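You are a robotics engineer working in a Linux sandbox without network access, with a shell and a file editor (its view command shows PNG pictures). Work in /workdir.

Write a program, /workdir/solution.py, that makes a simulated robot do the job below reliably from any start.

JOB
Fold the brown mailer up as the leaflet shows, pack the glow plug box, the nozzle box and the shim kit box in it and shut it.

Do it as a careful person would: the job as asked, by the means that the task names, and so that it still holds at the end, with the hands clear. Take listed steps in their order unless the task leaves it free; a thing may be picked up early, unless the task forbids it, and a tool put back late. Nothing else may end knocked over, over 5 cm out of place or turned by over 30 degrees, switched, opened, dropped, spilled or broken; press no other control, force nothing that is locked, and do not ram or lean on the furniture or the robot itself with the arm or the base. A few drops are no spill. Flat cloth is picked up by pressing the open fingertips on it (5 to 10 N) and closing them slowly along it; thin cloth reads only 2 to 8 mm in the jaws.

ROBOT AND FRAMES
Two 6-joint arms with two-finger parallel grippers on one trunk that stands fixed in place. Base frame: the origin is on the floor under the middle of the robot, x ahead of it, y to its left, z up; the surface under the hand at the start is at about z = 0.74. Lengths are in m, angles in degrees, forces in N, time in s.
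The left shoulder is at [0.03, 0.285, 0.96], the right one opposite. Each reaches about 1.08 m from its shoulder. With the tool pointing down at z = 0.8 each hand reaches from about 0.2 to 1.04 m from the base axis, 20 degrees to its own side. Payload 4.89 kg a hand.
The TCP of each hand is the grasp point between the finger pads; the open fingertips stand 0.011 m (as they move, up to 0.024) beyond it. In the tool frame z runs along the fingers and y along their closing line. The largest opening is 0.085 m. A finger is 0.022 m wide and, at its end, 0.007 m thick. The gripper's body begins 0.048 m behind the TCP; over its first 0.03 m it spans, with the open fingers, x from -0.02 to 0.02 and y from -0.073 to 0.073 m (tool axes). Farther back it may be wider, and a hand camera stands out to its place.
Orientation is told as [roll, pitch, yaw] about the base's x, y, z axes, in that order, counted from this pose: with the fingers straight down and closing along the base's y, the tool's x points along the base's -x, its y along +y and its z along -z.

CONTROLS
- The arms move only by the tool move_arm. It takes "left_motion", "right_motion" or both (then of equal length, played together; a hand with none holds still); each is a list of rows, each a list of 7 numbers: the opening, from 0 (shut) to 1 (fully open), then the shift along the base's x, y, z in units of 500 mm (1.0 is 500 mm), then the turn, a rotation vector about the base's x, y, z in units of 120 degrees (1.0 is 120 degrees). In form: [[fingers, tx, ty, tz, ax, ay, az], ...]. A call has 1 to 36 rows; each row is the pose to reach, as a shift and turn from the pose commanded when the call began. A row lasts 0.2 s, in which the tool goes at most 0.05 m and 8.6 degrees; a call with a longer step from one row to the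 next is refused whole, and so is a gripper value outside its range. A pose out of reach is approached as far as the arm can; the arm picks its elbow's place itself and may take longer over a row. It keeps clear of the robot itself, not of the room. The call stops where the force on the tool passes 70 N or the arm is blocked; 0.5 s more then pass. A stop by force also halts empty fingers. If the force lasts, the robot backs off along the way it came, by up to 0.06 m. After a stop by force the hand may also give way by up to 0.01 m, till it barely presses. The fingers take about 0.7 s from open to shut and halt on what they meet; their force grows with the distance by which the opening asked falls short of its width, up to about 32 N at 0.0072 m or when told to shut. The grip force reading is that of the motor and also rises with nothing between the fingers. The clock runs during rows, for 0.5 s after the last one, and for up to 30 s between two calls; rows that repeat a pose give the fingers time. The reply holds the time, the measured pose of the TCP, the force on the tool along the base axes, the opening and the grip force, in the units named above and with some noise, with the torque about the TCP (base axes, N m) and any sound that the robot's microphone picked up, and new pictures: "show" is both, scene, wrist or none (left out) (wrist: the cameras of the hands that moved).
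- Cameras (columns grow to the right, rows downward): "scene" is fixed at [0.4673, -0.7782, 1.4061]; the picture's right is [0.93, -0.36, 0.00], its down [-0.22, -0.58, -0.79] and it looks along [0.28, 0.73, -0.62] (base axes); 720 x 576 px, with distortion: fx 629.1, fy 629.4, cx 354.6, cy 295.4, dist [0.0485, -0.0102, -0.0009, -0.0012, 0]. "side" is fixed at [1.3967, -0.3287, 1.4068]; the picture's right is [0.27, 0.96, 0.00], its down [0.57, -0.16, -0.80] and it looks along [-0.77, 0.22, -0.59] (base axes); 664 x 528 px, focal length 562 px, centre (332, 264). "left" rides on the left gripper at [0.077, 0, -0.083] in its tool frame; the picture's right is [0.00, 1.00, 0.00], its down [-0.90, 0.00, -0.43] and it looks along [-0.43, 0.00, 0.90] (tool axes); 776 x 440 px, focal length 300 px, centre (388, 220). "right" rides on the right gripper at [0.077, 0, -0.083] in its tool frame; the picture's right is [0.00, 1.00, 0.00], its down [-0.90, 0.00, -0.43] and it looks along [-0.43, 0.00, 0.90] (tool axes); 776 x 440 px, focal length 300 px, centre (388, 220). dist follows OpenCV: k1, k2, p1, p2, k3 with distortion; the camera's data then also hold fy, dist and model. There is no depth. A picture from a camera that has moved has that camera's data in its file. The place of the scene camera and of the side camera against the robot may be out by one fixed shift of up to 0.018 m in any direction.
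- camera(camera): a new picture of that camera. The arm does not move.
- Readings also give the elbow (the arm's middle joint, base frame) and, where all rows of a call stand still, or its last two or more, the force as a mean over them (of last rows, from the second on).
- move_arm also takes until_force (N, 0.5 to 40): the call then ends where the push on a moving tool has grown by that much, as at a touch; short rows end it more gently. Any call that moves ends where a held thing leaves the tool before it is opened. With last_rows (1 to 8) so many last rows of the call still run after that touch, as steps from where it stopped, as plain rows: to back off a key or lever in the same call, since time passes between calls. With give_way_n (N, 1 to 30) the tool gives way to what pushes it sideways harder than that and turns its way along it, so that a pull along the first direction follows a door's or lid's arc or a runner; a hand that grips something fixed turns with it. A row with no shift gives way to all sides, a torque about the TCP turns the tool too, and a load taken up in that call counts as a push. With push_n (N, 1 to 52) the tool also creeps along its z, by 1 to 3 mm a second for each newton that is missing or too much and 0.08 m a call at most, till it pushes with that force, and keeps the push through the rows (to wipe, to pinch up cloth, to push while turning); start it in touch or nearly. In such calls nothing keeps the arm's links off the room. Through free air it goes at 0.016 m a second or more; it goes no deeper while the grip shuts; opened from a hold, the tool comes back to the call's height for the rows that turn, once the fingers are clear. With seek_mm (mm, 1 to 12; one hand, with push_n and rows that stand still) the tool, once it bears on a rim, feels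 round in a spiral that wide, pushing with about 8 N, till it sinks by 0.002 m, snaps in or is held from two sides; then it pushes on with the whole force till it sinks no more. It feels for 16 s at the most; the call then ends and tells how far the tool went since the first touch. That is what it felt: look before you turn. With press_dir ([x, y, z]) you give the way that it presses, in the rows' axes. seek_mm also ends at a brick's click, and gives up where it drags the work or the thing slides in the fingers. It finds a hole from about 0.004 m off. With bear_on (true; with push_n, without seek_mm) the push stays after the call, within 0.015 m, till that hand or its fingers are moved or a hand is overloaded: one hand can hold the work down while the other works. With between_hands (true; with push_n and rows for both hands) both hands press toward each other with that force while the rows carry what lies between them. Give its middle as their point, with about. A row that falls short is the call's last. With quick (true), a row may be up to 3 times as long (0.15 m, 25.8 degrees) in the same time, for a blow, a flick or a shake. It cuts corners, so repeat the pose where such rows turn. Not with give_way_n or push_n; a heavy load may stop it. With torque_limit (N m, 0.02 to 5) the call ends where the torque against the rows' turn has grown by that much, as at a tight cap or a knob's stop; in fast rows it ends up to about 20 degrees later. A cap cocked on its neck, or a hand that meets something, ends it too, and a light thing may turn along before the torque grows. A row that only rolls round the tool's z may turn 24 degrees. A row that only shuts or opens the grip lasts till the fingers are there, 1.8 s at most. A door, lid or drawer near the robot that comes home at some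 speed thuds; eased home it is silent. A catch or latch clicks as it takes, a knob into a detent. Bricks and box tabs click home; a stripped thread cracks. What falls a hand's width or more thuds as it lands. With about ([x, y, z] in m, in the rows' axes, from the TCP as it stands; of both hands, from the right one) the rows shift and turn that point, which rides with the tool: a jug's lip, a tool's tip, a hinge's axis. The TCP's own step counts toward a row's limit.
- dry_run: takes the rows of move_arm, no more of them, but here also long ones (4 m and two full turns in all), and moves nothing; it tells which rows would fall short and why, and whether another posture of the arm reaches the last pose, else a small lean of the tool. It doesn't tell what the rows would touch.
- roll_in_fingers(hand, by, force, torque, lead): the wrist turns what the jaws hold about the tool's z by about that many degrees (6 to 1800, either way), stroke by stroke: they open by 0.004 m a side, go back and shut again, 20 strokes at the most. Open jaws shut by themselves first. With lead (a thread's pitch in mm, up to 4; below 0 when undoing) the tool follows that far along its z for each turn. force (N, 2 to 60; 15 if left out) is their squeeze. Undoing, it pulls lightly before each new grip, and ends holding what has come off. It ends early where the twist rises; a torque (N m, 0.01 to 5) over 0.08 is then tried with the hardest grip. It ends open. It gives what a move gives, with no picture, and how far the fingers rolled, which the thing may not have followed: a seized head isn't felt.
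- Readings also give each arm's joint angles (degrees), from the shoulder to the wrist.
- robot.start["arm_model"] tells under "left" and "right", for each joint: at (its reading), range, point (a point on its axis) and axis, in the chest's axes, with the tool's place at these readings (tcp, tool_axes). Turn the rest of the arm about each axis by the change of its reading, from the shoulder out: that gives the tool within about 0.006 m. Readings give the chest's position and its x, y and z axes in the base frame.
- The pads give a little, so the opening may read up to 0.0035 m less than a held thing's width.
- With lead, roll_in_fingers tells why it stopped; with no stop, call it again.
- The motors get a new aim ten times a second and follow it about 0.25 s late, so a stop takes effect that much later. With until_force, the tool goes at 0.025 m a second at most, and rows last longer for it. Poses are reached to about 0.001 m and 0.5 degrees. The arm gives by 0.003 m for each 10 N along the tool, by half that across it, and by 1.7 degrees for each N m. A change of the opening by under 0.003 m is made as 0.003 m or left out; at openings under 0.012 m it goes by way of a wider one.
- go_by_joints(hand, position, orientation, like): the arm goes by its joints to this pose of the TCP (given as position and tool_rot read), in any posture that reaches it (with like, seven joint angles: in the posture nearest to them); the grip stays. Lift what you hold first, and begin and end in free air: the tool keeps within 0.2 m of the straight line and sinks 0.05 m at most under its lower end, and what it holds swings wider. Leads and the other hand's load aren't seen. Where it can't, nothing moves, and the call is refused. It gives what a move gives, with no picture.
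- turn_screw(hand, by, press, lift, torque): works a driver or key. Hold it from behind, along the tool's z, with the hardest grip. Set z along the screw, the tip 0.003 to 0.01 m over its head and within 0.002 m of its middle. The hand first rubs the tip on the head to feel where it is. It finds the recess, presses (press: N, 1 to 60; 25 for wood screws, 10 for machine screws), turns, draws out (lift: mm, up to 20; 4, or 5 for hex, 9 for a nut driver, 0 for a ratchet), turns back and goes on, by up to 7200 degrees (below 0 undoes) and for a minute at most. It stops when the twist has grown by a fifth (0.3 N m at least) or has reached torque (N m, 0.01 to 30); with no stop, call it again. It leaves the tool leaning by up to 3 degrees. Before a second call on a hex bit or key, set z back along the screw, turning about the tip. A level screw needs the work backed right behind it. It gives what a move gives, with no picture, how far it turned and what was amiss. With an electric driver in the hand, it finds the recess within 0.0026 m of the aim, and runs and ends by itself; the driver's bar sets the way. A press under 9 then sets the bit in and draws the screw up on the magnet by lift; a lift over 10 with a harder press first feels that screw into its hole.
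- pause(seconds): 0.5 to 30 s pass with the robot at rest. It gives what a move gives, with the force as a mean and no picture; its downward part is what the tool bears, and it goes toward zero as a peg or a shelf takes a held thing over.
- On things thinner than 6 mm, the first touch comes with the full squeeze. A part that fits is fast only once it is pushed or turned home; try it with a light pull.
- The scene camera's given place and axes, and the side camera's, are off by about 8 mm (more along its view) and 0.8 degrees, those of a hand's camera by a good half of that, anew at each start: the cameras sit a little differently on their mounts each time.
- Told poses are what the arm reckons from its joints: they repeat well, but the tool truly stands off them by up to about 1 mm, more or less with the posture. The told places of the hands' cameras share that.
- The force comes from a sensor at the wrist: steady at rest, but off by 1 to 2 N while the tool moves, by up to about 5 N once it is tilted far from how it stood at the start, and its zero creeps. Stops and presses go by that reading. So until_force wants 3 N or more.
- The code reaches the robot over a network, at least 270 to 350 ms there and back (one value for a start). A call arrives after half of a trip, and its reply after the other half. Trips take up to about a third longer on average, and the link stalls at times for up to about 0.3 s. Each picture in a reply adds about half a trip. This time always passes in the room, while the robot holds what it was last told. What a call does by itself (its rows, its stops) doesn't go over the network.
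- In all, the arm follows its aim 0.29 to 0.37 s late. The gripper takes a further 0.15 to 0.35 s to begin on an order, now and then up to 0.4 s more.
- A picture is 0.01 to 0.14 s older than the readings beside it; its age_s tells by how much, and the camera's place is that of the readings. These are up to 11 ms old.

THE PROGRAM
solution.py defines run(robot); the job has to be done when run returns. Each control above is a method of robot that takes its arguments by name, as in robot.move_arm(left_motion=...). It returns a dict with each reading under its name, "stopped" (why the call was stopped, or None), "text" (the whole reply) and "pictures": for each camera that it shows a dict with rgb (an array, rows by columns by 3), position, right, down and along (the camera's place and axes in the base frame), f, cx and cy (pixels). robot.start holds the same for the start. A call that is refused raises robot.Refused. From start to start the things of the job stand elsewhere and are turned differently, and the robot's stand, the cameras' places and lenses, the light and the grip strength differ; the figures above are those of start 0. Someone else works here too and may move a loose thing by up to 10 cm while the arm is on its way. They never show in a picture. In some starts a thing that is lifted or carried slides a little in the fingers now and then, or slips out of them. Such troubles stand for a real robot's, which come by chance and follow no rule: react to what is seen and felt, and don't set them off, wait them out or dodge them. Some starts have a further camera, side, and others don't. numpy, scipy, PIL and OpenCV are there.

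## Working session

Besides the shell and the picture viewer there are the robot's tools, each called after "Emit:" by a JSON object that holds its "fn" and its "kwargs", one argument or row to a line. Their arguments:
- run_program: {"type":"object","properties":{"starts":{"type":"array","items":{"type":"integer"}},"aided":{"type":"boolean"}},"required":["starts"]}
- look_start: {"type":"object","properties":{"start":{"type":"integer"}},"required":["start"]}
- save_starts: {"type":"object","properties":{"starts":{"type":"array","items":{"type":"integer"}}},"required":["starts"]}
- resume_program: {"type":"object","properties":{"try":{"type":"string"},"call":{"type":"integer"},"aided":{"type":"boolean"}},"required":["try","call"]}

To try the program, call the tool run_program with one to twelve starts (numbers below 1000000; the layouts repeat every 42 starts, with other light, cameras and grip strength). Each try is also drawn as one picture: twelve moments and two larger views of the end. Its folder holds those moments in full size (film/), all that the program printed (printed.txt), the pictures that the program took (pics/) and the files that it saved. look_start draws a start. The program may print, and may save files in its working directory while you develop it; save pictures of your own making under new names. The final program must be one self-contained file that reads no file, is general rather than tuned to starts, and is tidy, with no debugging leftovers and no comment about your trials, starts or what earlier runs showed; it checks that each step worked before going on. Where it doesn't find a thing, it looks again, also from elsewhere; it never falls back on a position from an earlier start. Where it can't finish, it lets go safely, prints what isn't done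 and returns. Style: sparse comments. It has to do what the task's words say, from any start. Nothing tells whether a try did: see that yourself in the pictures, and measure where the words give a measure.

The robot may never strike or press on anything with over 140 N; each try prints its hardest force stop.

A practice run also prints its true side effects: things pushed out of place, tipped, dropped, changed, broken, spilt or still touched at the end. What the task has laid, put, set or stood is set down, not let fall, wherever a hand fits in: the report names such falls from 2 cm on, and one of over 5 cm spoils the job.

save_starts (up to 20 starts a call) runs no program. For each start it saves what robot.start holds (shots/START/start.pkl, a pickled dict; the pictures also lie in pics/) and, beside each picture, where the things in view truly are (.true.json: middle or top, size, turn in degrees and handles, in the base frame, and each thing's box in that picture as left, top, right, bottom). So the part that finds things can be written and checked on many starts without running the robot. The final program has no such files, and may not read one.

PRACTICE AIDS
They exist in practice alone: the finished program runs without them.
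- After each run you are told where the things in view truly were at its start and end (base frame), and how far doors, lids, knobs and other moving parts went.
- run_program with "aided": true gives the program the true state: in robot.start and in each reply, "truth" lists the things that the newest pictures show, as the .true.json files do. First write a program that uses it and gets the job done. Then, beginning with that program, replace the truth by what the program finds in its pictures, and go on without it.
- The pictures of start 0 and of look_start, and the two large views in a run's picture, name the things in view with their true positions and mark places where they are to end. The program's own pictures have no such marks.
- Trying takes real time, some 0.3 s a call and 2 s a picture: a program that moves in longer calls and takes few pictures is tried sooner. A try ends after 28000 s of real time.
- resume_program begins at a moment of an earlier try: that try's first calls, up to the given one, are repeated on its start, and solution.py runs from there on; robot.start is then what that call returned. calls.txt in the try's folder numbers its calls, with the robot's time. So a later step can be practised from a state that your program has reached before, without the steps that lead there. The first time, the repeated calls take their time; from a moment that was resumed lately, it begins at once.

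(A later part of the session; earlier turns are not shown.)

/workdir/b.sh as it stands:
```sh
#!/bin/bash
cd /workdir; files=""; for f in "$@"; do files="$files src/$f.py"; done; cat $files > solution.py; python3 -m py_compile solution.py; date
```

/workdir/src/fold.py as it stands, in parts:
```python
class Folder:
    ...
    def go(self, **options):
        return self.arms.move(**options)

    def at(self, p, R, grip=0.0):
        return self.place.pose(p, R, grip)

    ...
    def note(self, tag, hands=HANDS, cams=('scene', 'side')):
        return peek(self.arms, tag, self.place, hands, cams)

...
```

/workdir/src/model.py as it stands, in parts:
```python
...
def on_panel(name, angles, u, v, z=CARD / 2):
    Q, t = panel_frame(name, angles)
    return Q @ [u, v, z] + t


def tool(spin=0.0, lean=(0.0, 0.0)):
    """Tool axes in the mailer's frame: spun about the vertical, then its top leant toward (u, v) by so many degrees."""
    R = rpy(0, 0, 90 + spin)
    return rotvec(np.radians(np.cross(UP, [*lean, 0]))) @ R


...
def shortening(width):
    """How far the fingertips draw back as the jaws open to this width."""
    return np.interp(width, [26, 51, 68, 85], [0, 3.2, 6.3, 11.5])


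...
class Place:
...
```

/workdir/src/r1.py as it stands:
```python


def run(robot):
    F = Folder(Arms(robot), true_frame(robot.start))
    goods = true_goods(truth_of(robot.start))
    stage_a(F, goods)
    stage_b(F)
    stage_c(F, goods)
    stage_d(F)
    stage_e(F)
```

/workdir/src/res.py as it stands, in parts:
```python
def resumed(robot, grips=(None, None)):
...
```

```bash
cd /workdir; cut -c1-210 runs/027_start2/log.txt | sed 's/stops so far.*//' 
```

```text
glow plug box grip 14 t=8 L[-313.8  198.3    2.5] F[-0.5 -0.9  3.7] w45.4
     || 
down t=15 L[-419.9  103.7    2.5] F[-0.5  1.2 -0.3] w45.4
     || 
pressed t=23 L[-104.8    1.1    2.1] F[-1.3 -1.2  7.5] w0.0 R[105.1  -1.1   2.9] F[ 0.8 -2.3 10.9] w0.0
dragged t=27 L[-103.7    0.5    2.2] F[ 1.5 -0.8  9.3] w0.0 R[106.5   0.3   2.6] F[ 4.1  2.2 10.3] w0.0
stroke t=29 L[-104.7    0.5   90. ] F[-0.8  0.6 -0.2] w0.0 R[105.   -1.6  89.8] F[ 0.2  0.4 -0.7] w0.0
     ||  | M [0.631, 0.11, 0.742] -90 t0
locate t=34 L[-229.4  -69.7  150.6] F[ 0.   0.7 -0.3] w0.0 R[230.1 -70.8 149.7] F[-0.1  0.2 -0.2] w0.0
     ||  | M [0.631, 0.11, 0.742] -90 t0
   place [631. 110. 740.] -90.0
   settle right [-1.1 -0.8  0.3]
preload t=51 L[-25.2  26.6   4. ] F[-2.7  6.8 40.1] w0.0 R[  34.9 -140.7   -1.6] F[  1.4 -13.4   4. ] w0.0
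pried t=57 L[-25.2  26.6   4. ] F[-2.7  7.1 39.9] w0.0 R[  34.5 -118.    51.9] F[  2.5 -11.3   6.2] w0.0
   settle right [4.3 0.1 0.8]
crease t=72 R[44.8 -8.  34.7] F[ 0.5 -9.1  7.3] w0.0
crease t=74 R[44.4 -3.9 29.9] F[-0.2 -5.8  5. ] w0.0
creased t=74 L[-25.1  26.6   4. ] F[-2.3  6.5 40. ] w0.0 R[44.4 -3.9 29.9] F[-0.2 -5.8  5. ] w0.0
     || F=156 Lfe=-60 Rfe=-60 | M [0.631, 0.11, 0.741] -90 t0
front t=78 L[-25.1  26.6   4. ] F[-2.4  6.  40.9] w0.0 R[ 45.2 -88.1  49.6] F[-0.5  0.6  0.3] w0.0
     || F=88 Lfe=-29 Rfe=-29 | M [0.631, 0.11, 0.741] -90 t0
   settle left [ 0.6 -0.9  1.5]
on finger t=103 L[-68.2 276.8  13.9] F[ 0.5  0.9 -1.3] w0.0 R[ 41.9 -57.3  97.6] F[-0.2  0.2 -0.5] w42.9
     || F=88 B=2 lid=1 Lfe=-29 Rfe=-29 Rtop=1 | M [0.63, 0.109, 0.746] -90 t4
95 t=118 L[-65.8  50.3 222.2] F[ 0.8  2.6 -1.2] w0.0 R[ 30.  -12.9   5.3] F[ 1.2  4.6 23.7] w0.0
     || F=88 B=87 lid=10 flap=3 Lfe=-29 Rfe=-29 Rtop=1 Rwing=1 | M [0.629, 0.109, 0.741] -90 t0
   settle right [ 0.3 -0.2  0.1]
crease t=147 L[-35.   10.   39.3] F[ 0.5  7.7 12.3] w0.0
crease t=149 L[-34.9   7.5  36.1] F[ 0.5  7.7 15. ] w0.0
crease t=151 L[-35.    6.2  33.9] F[ 0.   7.3 17.6] w0.0
creased t=151 L[-35.    6.2  33.9] F[ 0.   7.3 17.6] w0.0 R[171.9  19.9   7.3] F[-1.6  1.9 30.7] w0.0
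     || F=80 B=150 lid=-1 Lbe=-31 Rbe=-31 Rin=1 Rwing=1 | M [0.626, 0.108, 0.741] -90 t0
back t=161 L[-66.1 167.2 193.2] F[ 0.3  0.5 -1.3] w0.0 R[172.   19.8   7.3] F[-1.3  1.1 31.3] w0.0
     || F=80 B=85 lid=1 flap=1 Rfe=-29 Rbe=-12 Rtop=-1 Rin=1 Rwing=1 | M [0.625, 0.108, 0.742] -90 t0
locate t=173 L[-230.1  -68.9  150.4] F[-0.8  0.6 -0.2] w0.0 R[229.4 -70.5 152.6] F[-0.3  0.1 -0.8] w0.0
     || Lfe=-29 Rfe=-29 Rbe=-12 Rtop=-1 Rin=1 Rwing=1 | M [0.624, 0.108, 0.741] -90 t0
   place [624. 108. 740.] -90.14541951117528
   settle right [-0.1 -0.3  2.3]
left back ear bent t=196 L[-60.1  38.6  20.9] F[-0.2  0.2 -0.3] w0.0
     || F=90 B=72 lid=1 Lfe=-29 Lbe=156 Rfe=-29 Rtop=-1 | M [0.625, 0.107, 0.741] -90 t0
left back ear t=202 L[-186.3   25.2   62. ] F[ 0.8  1.3 -1.5] w0.0
     || F=90 Lfe=-29 Lbe=86 Rfe=-29 Rbe=-12 Rtop=-1 | M [0.624, 0.108, 0.742] -90 t0
   settle left [1.1 0.1 0.7]
left front ear bent t=216 L[-62.4 -32.5  19.5] F[ 0.3  1.6 -0.7] w0.0
     || F=89 B=72 Lfe=161 Lbe=86 Rfe=-29 Rbe=-12 Rtop=-1 | M [0.624, 0.107, 0.742] -90 t0
left front ear t=221 L[-186.8  -23.4   59. ] F[ 0.7  1.5 -2.6] w0.0
     || F=90 B=72 Lfe=89 Lbe=86 Rfe=-29 Rbe=-12 Rtop=-1 | M [0.624, 0.107, 0.742] -90 t0
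right back ear bent t=250 R[59.  37.8 19.5] F[ 0.3 -0.5  1.1] w0.0
     || F=90 B=74 Lfe=89 Lbe=86 Rfe=-29 Rbe=160 Rtop=-1 Rwing=1 | M [0.624, 0.108, 0.742] -90 t0
right back ear t=255 R[187.   23.7  60.1] F[-0.2  0.2  0. ] w0.0
     || F=90 Lfe=89 Lbe=86 Rfe=-29 Rbe=88 Rtop=-1 Rin=1 Rwing=1 | M [0.624, 0.108, 0.742] -90 t0
   settle right [-0.1 -0.3 -1.2]
right front ear bent t=267 R[ 61.5 -32.   19.5] F[ 0.8  1.2 -0.4] w0.0
     || F=90 B=74 Lfe=89 Lbe=86 Rfe=161 Rbe=88 Rtop=-1 Rin=1 | M [0.624, 0.108, 0.742] -90 t0
right front ear t=272 R[186.1 -22.7  59.5] F[-0.3  0.5 -0.3] w0.0
     || F=90 B=74 Lfe=89 Lbe=86 Rfe=89 Rbe=88 Rtop=-1 Rin=1 | M [0.624, 0.108, 0.741] -90 t0
upright t=282 L[-64.3 -56.8  34.8] F[-2.3  0.2 14.9] w2.9 R[ 44.7 111.8 289.8] F[-0.3  0.2 -0.6] w0.0
     || F=90 B=86 lid=1 flap=1 Lfe=89 Lbe=86 Rfe=89 | M [0.624, 0.108, 0.742] -90 t0
outer t=302 L[-63.8 -57.1  34.7] F[ 0.2 -0.4 16.2] w2.9 R[ 91.3 -12.  143.1] F[0.8 0.7 0.4] w0.0
     || F=90 Lfe=89 Lbe=86 Lout=1 Ltop=1 Rfe=89 Rbe=89 Rout=89 Rtop=7 Rin=7 Rwing=1 | M [0.623, 0.107, 0.742] -90 t0
open t=319 L[-64.  -57.   34.6] F[-1.  -0.2 15.7] w2.9 R[ 94.3 -18.2  91.6] F[-0.7 -0.2 -0.6] w30.1
     || F=90 lid=1 Lfe=89 Lbe=86 Lout=1 Rfe=90 Rbe=90 Rout=90 Rtop=72 Rin=107 Rwing=1 | M [0.624, 0.107, 0.742] -90 t0
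   settle right [ 0.8  0.9 -0.2]
   EVENT t=327 R[622.8  15.1 814.8] F[ 3.5  0.6 29. ] w0.0 heard: click, click
seated t=327 L[-64.  -57.   34.4] F[ 0.3  1.2 14.7] w2.9 R[92.9 -1.  74.8] F[-0.6  3.5 29. ] w0.0 heard: click, click
     || F=90 lid=1 Lfe=89 Lbe=86 Lout=1 Rfe=90 Rbe=90 Rout=90 Rtop=94 Rin=86 Rwing=1 | M [0.624, 0.107, 0.741] -90 t0
   settle right [-0.5 -1.8  0.3]
outer t=363 L[-93.1 -12.1 143.4] F[-0.5  1.7  1.3] w0.0 R[ 64.2 -56.5  36.8] F[-0.3 -0.8 14.1] w2.9
     || F=90 Lfe=89 Lout=88 Ltop=7 Lin=6 Rfe=90 Rbe=90 Rout=90 Rtop=94 Rin=86 | M [0.625, 0.107, 0.742] -90 t0
   EVENT t=390 L[607.  203.3 818.2] F[ 0.6  0.9 -0.2] w33.6 STOP:row 8 (left hand): the held thing left the tool; the comman
open t=390 L[-95.3 -17.2  78.2] F[-0.9  0.6 -0.2] w33.6 R[ 62.  -56.9  36.8] F[-4.  -1.6 17.4] w3.2 STOP:row 8 (left hand): the held thing left the tool; the comman
     || F=90 Lfe=89 Lbe=87 Lout=68 Ltop=69 Lin=41 Rfe=90 Rout=90 Rtop=94 Rin=86 | M [0.624, 0.11, 0.742] -90 t0
seated t=396 L[-94.6  -1.2  75.1] F[-0.3  1.9 27.9] w0.0 R[ 62.5 -56.8  36.7] F[-4.2  0.8 14.9] w2.9
     || F=90 Lfe=89 Lbe=88 Lout=50 Ltop=70 Lin=47 Rfe=90 Rout=90 Rtop=94 Rin=86 | M [0.624, 0.109, 0.741] -90 t0
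locate t=407 L[-230.3  -69.9  150.8] F[-0.1  0.7 -0.8] w0.0 R[229.7 -70.1 150.8] F[-0.6  0.1 -0.5] w0.0
     || Lfe=89 Lbe=86 Lout=50 Ltop=58 Lin=37 Rfe=90 Rout=90 Rtop=94 Rin=86 Rwing=1 | M [0.624, 0.109, 0.741] -90 t0
   place [624. 109. 740.] -90.14616143461427
   settle right [ 0.2 -0.3  1.1]
nozzle box grip 15 t=418 R[456.3 152.2   1.6] F[-0.4 -1.   0.8] w47.7
     || 
down t=428 R[-0.4  4.1  4.6] F[-0.4  0.1 -0.9] w47.7
     || 
packed t=433 R[230.2 -40.3 114.2] F[-0.7  0.2  0. ] w57.3
     || Lfe=89 Lout=50 Ltop=58 Lin=37 Rfe=90 Rbe=90 Rout=90 Rtop=94 Rin=86 Rwing=1 | M [0.624, 0.109, 0.741] -90 t0
{'glow plug box': ([0.77, 0.409, 0.748], 180.0, 0), 'nozzle box': ([0.628, 0.109, 0.751], 0.0, 0), 'shim kit box': ([0.614, -0.314, 0.748], 80.0, 0)}
shim kit box grip 14 t=442 R[422.5  -9.3   1.4] F[-0.1  0.1  0.6] w49.3
     || 
down t=452 R[ 0.1  3.7 21.4] F[-0.2  0.5  0.7] w49.3
     || 
packed t=458 R[229.9 -40.2 114.4] F[-0.6 -0.3 -0.2] w58.9
     || Lfe=89 Lout=50 Ltop=58 Lin=37 Rfe=90 Rbe=90 Rout=90 Rtop=94 Rin=86 Rwing=1 | M [0.624, 0.109, 0.741] -90 t0
{'glow plug box': ([0.77, 0.409, 0.748], 180.0, 0), 'nozzle box': ([0.628, 0.109, 0.751], 0.0, 0), 'shim kit box': ([0.628, 0.109, 0.768], 0.0, 0)}
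glow plug box grip 15 t=466 L[-300.6  145.6    2.7] F[-0.6  0.4 -0.5] w45.4
     || 
down t=476 L[-0.1 -8.9 38.9] F[-0.   0.4 -0.6] w45.4
     || 
packed t=482 L[-229.2  -39.5  116. ] F[ 0.2  0.6 -0.1] w55.0
     || Lfe=89 Lbe=86 Lout=51 Ltop=58 Lin=37 Rfe=90 Rout=90 Rtop=94 Rin=86 Rwing=1 | M [0.624, 0.109, 0.741] -90 t0
{'glow plug box': ([0.615, 0.109, 0.784], 90.0, 0), 'nozzle box': ([0.628, 0.109, 0.751], 0.0, 0), 'shim kit box': ([0.628, 0.109, 0.768], 0.0, 0)}
locate t=482 L[-229.2  -39.5  116. ] F[ 0.2  0.6 -0.1] w55.0 R[229.9 -40.2 114.2] F[-0.4 -0.2 -0.4] w58.9
     || Lfe=89 Lbe=86 Lout=51 Ltop=58 Lin=37 Rfe=90 Rout=90 Rtop=94 Rin=86 Rwing=1 | M [0.624, 0.109, 0.741] -90 t0
   place [624. 109. 740.] -90.15077697493413
   settle left [-0.9  0.6  1.3]
   settle left [ 0.5 -1.  -0.6]
left wing bent t=510 L[-48.4  43.4 129.5] F[-11.9   8.9   4.7] w0.0
     || F=91 lid=33 flap=-21 Lbe=94 Lin=52 Lwing=22 Rfe=90 Rbe=90 Rout=90 Rtop=93 Rin=86 | M [0.617, 0.112, 0.741] -86 t0
left wing t=515 L[-182.6   22.3  166.6] F[ 1.4  2.1 -0.8] w0.0
     || F=90 B=91 lid=16 Ltop=69 Lwing=8 Rfe=90 Rbe=90 Rout=90 Rtop=93 Rin=86 Rwing=1 | M [0.62, 0.112, 0.741] -88 t0
   settle right [-0.4  0.1 -2.4]
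right wing bent t=548 R[ 45.2  42.1 125.8] F[-0.9 -1.4  0.4] w0.0
     || F=90 lid=7 flap=-8 Lfe=89 Lbe=86 Lout=49 Lin=37 Rbe=90 Rtop=93 Rin=86 Rwing=171 | M [0.625, 0.111, 0.741] -89 t0
right wing t=554 R[182.1  21.9 167.5] F[-0.4  0.4 -0.2] w0.0
     || F=90 B=88 lid=12 Lfe=89 Lbe=86 Lout=49 Ltop=58 Lin=37 Lwing=6 Rfe=90 Rwing=94 | M [0.625, 0.111, 0.741] -89 t0
locate t=564 L[-230.5  -70.   150.4] F[ 0.1  0.1 -0.5] w0.0 R[229.8 -69.6 150.2] F[-0.7  0.1 -0.4] w0.0
     || Lfe=89 Lbe=86 Lout=49 Ltop=58 Lin=37 Lwing=6 Rfe=90 Rout=90 Rtop=93 Rin=86 Rwing=94 | M [0.625, 0.111, 0.741] -89 t0
   place [625. 111. 740.] -89.5
flap pinched t=579 L[  0.1  63.7 222.5] F[-0.2 -0.5 -0.1] w2.9 R[ 92.8 -48.3  76.4] F[-0.7  1.2 22.3] w0.0
     || F=90 B=86 lid=4 flap=-2 Lwing=6 Rfe=90 Rbe=90 Rout=90 Rtop=93 Rin=86 Rwing=94 | M [0.625, 0.111, 0.741] -90 t0
flap bent t=585 L[  0.2  65.  182.2] F[ 1.1 -1.  -0.2] w2.9 R[ 92.9 -48.3  76.4] F[-1.1  1.8 22.2] w0.0
     || F=90 B=85 lid=-16 flap=102 Lwing=6 Rfe=90 Rbe=90 Rout=90 Rtop=93 Rin=86 Rwing=94 | M [0.626, 0.111, 0.741] -90 t0
flap t=590 L[  0.1  25.9 243. ] F[-0.8  2.  -1. ] w51.2 R[ 92.9 -48.3  76.4] F[-0.5  2.  21.8] w0.0
     || F=90 B=88 lid=-2 flap=53 Lwing=6 Rfe=90 Rbe=90 Rout=90 Rtop=93 Rin=86 Rwing=94 | M [0.626, 0.111, 0.741] -90 t0
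astride t=597 L[  5.1  37.  163.9] F[-0.2 -1.2  1. ] w85.1 R[ 92.9 -48.3  76.4] F[ 0.   1.4 21.9] w0.0
     || F=90 B=87 lid=-6 flap=78 Lwing=6 Rfe=90 Rbe=90 Rout=90 Rtop=93 Rin=86 Rwing=94 | M [0.626, 0.111, 0.741] -90 t0
narrow t=600 L[  4.   40.4 153.9] F[-2.   8.6 -0.6] w68.5 R[ 92.8 -49.7  76.2] F[ 1.2 -4.1 23.1] w0.0
     || F=90 B=91 lid=-18 flap=106 Lwing=6 Rfe=90 Rbe=90 Rout=90 Rtop=93 Rin=86 Rwing=94 | M [0.624, 0.112, 0.742] -89 t1
45 t=605 L[  2.5  -1.3 128.4] F[-4.2 18.7  9.5] w66.9 R[ 92.3 -51.2  76.5] F[ 0.9 -7.3 23.3] w0.0
     || F=90 B=85 lid=27 flap=109 Lwing=-10 Rfe=90 Rbe=90 Rout=90 Rtop=93 Rin=86 Rwing=94 | M [0.62, 0.113, 0.743] -87 t1
64 t=608 L[  3.5 -18.5 107.3] F[-5.2  2.9 18.7] w64.3 R[ 92.2 -50.   76.2] F[ 0.4 -2.8 22. ] w0.0
     || F=90 B=91 lid=38 flap=113 Lwing=-6 Rfe=90 Rbe=90 Rout=90 Rtop=93 Rin=86 Rwing=94 | M [0.619, 0.113, 0.741] -87 t0
   EVENT t=614 L[577.5 107.5 844.1] F[3.2 0.4 5.7] w83.5 STOP:row 13 (left hand): the force on the tool passed its limit  
88 t=614 L[  3.1 -47.5 104.1] F[-0.4  3.2  5.7] w83.5 R[131.5 -58.6 108.4] F[ 0.3  0.9 -1. ] w0.0 STOP:row 13 (left hand): the force on the tool passed its limit  
     || F=90 B=89 lid=33 flap=74 Lwing=-2 Rfe=90 Rbe=90 Rout=90 Rtop=93 Rin=86 Rwing=94 | M [0.587, 0.116, 0.741] -88 t0
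free t=617 L[  3.  -49.8 150.9] F[-0.9  0.4 -0.6] w83.2 R[130.3 -60.2 109.5] F[-0.1  0.   0.2] w0.0 
     || F=90 B=90 lid=23 flap=67 Lwing=-2 Rfe=90 Rbe=90 Rout=90 Rtop=93 Rin=86 Rwing=94 | M [0.585, 0.116, 0.741] -88 t0
   settle left [ 2.  -0.5  5.6]
   settle left [ 1.4 -0.6  5.6]
home t=628 L[ -0.3 -32.  108.6] F[-0.5  2.2 20.3] w69.4 R[130.5 -60.2 110. ] F[-0.1  0.2  0. ] w0.0 
     || F=90 B=87 lid=13 flap=114 Lwing=-2 Rfe=90 Rbe=90 Rout=90 Rtop=93 Rin=86 Rwing=94 | M [0.573, 0.116, 0.742] -89 t0
shut t=631 L[ -1.8 -40.1 159.2] F[-0.7  0.6 -4.4] w68.5 R[130.4 -59.8 109.7] F[ 0.   0.3 -0.1] w0.0 
     || B=86 lid=-17 flap=120 Lbe=86 Lwing=-2 Rfe=90 Rbe=90 Rout=90 Rtop=93 Rin=86 Rwing=94 | M [0.588, 0.119, 0.772] -90 t25
end t=634 L[ -1.5 -40.  159.6] F[-0.1  0.4 -4.1] w68.5 R[230.3 -70.2 149.4] F[-1.  -0.5 -0.4] w0.0 
     || F=90 B=86 lid=-17 flap=121 Lbe=86 Lwing=-2 Rbe=90 Rout=90 Rtop=93 Rin=86 Rwing=94 | M [0.587, 0.119, 0.772] -90 t24
```

```bash
cd /workdir && for s in 7 25; do echo == $s; cut -c1-190 runs/027_start$s/log.txt | sed 's/stops so far.*//' | head -$((s==7?34:26)); done
```

```text
== 7
glow plug box grip 12 t=8 L[-391.3  -10.8    2. ] F[ 0.6 -1.1  1. ] w45.6
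     || 
down t=15 L[-477.1  -61.5    2.1] F[-0.1 -0.1 -0.2] w45.6
     || 
pressed t=24 L[-100.2  -30.2    2.3] F[ 0.9 -2.5 11.2] w0.0 R[100.8  29.6   2.5] F[ 2.2 -1.8 12.9] w0.0
   EVENT t=26 L[592.3 194.7 743.2] F[-0.1 -1.1  0.7] w0.0 R[533.3  -7.5 743.5] F[ 0.  -1.1  2.4] w0.0 STOP:row 9 (right hand): the force on the tool passed its limit  
dragged t=26 L[-74.7 -32.7   3.2] F[ 1.1 -0.1  0.7] w0.0 R[127.5 -91.7   3.5] F[ 1.1 -0.   2.4] w0.0 STOP:row 9 (right hand): the force on the tool passed its limit  
stroke t=29 L[-100.5  -29.6   90.3] F[ 0.8 -0.7 -0.4] w0.0 R[100.4  29.9  90.8] F[0.3 0.1 0.2] w0.0 
     ||  | M [0.567, 0.089, 0.742] -123 t0
locate t=35 L[-229.2  -70.1  149.9] F[-0.2 -0.3  0.1] w0.0 R[229.7 -69.9 150.5] F[-0.3 -0.2 -0.1] w0.0 
     ||  | M [0.567, 0.089, 0.742] -123 t0
   place [567.  89. 740.] -123.36636600105953
   settle left [ 0.1 -1.2 -0.5]
   settle left [-0.   1.   1.1]
   settle right [-0.5  0.3  1.1]
preload t=56 L[-24.4  27.8   4.3] F[-5.8  3.3 39.3] w0.0 R[  35.4 -139.7    0.1] F[  3.8 -13.8   7.8] w0.0 
pried t=62 L[-24.4  28.1   4.3] F[-5.6  3.7 38.9] w0.0 R[  35.9 -118.7   51.4] F[  3.6 -14.2   8.3] w0.0 
   settle right [ 2.3 -1.7  0.5]
crease t=77 R[45.1 -8.8 35.1] F[  2.5 -10.6   7.9] w0.0 
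crease t=79 R[44.8 -5.  29.4] F[ 1.3 -7.2  5.9] w0.0 
creased t=79 L[-24.2  28.1   4.3] F[-4.9  3.7 39.6] w0.0 R[44.8 -5.  29.4] F[ 1.3 -7.2  5.9] w0.0 
     || F=155 Lfe=-59 Rfe=-59 | M [0.568, 0.088, 0.741] -123 t0
front t=84 L[-24.1  28.1   4.3] F[-4.7  3.1 40.1] w0.0 R[ 45.  -86.7  48.8] F[ 0.9 -0.   1. ] w0.0 
     || F=88 Lfe=-29 Rfe=-29 | M [0.568, 0.088, 0.741] -123 t0
   settle left [-147.9   32.4   98.4]
   settle left [-148.1   32.3   98.6]
   settle right [-22.3  11.8 -38.2]
on finger t=110 L[-13.9 135.  123. ] F[ 0.  -0.9 -0.2] w0.0 R[ 42.6 -56.3  97.8] F[ 0.5 -0.2 -0.1] w42.8 
     || F=88 Lfe=-29 Rfe=-29 Rtop=1 Rwing=1 | M [0.567, 0.089, 0.742] -123 t0
95 t=126 L[-13.3 -90.9 334. ] F[-0.1 -0.6  0.3] w0.0 R[ 30.4 -12.2   5.7] F[ 1.8  6.  23.5] w0.0 
     || F=88 Lfe=-29 Rfe=-29 Rbe=1 Rtop=1 | M [0.567, 0.089, 0.741] -123 t0
   settle right [-0.1 -0.6  0.7]
crease t=156 L[  16.7 -134.1  149.4] F[-1.1 -0.2  0.7] w0.0 
crease t=158 L[  16.9 -136.8  144.5] F[-0.9 -0.   0.3] w0.0 
== 25
glow plug box grip 10 t=8 L[357.8 -56.8   1.4] F[0. 0. 1.] w45.7
     || 
down t=15 L[412.7 -43.6   1.6] F[ 0.4  0.4 -0.7] w45.7
     || 
pressed t=23 L[ 66.3 -81.4   2.7] F[0.5 2.9 9.2] w0.0 R[-65.9  81.6   2.1] F[-0.4  1.4  8.1] w0.0
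dragged t=31 L[ 63.1 -82.8   3. ] F[-5.1 -1.3  9.9] w0.0 R[-66.1  82.8   2. ] F[1.  2.9 8.6] w0.0
stroke t=33 L[ 66.1 -81.8  90. ] F[0.  0.4 0.1] w0.0 R[-66.1  81.7  90.4] F[-0.6 -0.4 -0.7] w0.0
     ||  | M [0.709, 0.185, 0.741] 164 t0
pressed t=39 L[-78.5 -69.9   3. ] F[ 3.7 -0.5 11.1] w0.0 R[78.4 69.9  2. ] F[1.1 0.9 8.7] w0.0
dragged t=45 L[-80.7 -67.5   2.7] F[-4.9  3.7 11. ] w0.0 R[78.2 69.2  2.1] F[ 1.4 -3.1  9.3] w0.0
stroke t=47 L[-78.8 -70.1  89.3] F[-0.4  0.2  0.1] w0.0 R[78.4 69.2 89.5] F[-0.3  0.5 -0.6] w0.0
     ||  | M [0.655, 0.175, 0.742] -144 t0
locate t=53 L[-230.   -70.1  149.8] F[-0.3 -0.   0.2] w0.0 R[230.3 -69.6 150. ] F[-0.2  0.3  0.5] w0.0
     ||  | M [0.655, 0.175, 0.742] -144 t0
   place [655. 175. 740.] -144.05186750196708
   settle left [-135.9  184.7  121.8]
   settle left [-135.9  184.8  121.7]
   settle right [ 3.7  3.6 56.4]
   settle right [ 3.3  3.3 54.8]
preload t=71 L[ -19.  -208.2  110.9] F[-18.8   4.5 -64.8] w0.0 R[  30.4 -135.6   67.3] F[18.5 -5.6 65.5] w0.0
pried t=76 L[ -17.3 -202.4  135. ] F[-0.  -0.2 -0.1] w0.0 R[  37.7 -106.2   80.9] F[-0.5 -0.4 -0.1] w0.0
   settle right [ 3.4 -7.2 68.3]
   settle right [ 3.4 -6.8 68.4]
preload t=85 L[ -17.4 -202.3  135. ] F[ 0.  -0.1  0. ] w0.0 R[ 38.  -97.6  61.6] F[-0.6 -0.1  0.2] w0.0
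pried t=91 L[ -17.6 -202.3  135. ] F[-2.4  0.9  0.6] w0.0 R[ 38.3 -76.9 111.8] F[ 1.8 -1.2 -0.3] w0.0
   settle right [ 3.3 -1.  34.5]
```

```bash
cd /workdir
awk '$2>345 && $2<400' runs/027_start2/calls.txt | tr '\n' ';'
cat > src/r2.py <<'E'


def run(robot):
    F = Folder(resumed(robot, (None, 0)), Place(0.624, 0.108, -90.1))
    A = F.arms
    side, s = 'left', -1
    R = tool(0, (0, -8))

    def jaws(w, z, outer=101):
        return F.at(np.array([s * (outer - w / 2), -12, z]) + shortening(w) * R[:, 2], R, w / 85)

    def straddle(a):
        u, _, z = on_panel(side + ' inner', {side + ' outer': 90, side + ' top': 90, side + ' inner': a}, s * 224, 0, 0)
        return jaws(101 - s * u, z)

    F.note('start', cams=('scene', 'side', 'left'))
    for angles in ((5, 10, 20), (30,), (40,), (50,), (55,)):
        F.go(left=[straddle(a) for a in angles], step=0.005, hold=2)
        F.note('inner%d g%.0f' % (angles[-1], A.last['left_finger_force']), cams=('scene', 'side', 'left', 'right'))
E
./b.sh motion model plan dbg fold res e14 r2
```

```text
164 346.1 s move_arm;165 349.1 s move_arm;166 350.4 s move_arm;167 351.7 s move_arm;168 353.6 s move_arm;169 354.9 s move_arm;170 357.4 s move_arm;171 362.8 s move_arm;172 363.1 s camera;173 363.6 s camera;174 366.8 s move_arm;175 371.5 s move_arm;176 375.2 s move_arm;177 381.7 s move_arm;178 389.7 s move_arm;179 390.0 s camera;180 390.4 s camera;181 392.5 s move_arm;182 393.8 s move_arm;183 396.3 s move_arm;184 396.6 s camera;185 397.0 s camera;186 398.5 s move_arm;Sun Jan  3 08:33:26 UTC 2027
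```

```bash
cd /workdir && ls src && wc -l src/*.py
```

```text
dbg.py
e1.py
e10.py
e11.py
e12.py
e13.py
e14.py
e2.py
e3.py
e4.py
e5.py
e6.py
e7.py
e8.py
e9.py
fold.py
model.py
motion.py
pack.py
plan.py
r1.py
r2.py
res.py
   72 src/dbg.py
   51 src/e1.py
   22 src/e10.py
   27 src/e11.py
   28 src/e12.py
   21 src/e13.py
   84 src/e14.py
   37 src/e2.py
   34 src/e3.py
   51 src/e4.py
   37 src/e5.py
   53 src/e6.py
   41 src/e7.py
    7 src/e8.py
   23 src/e9.py
  337 src/fold.py
   90 src/model.py
  131 src/motion.py
   31 src/pack.py
   81 src/plan.py
   10 src/r1.py
   19 src/r2.py
   10 src/res.py
 1297 total
```

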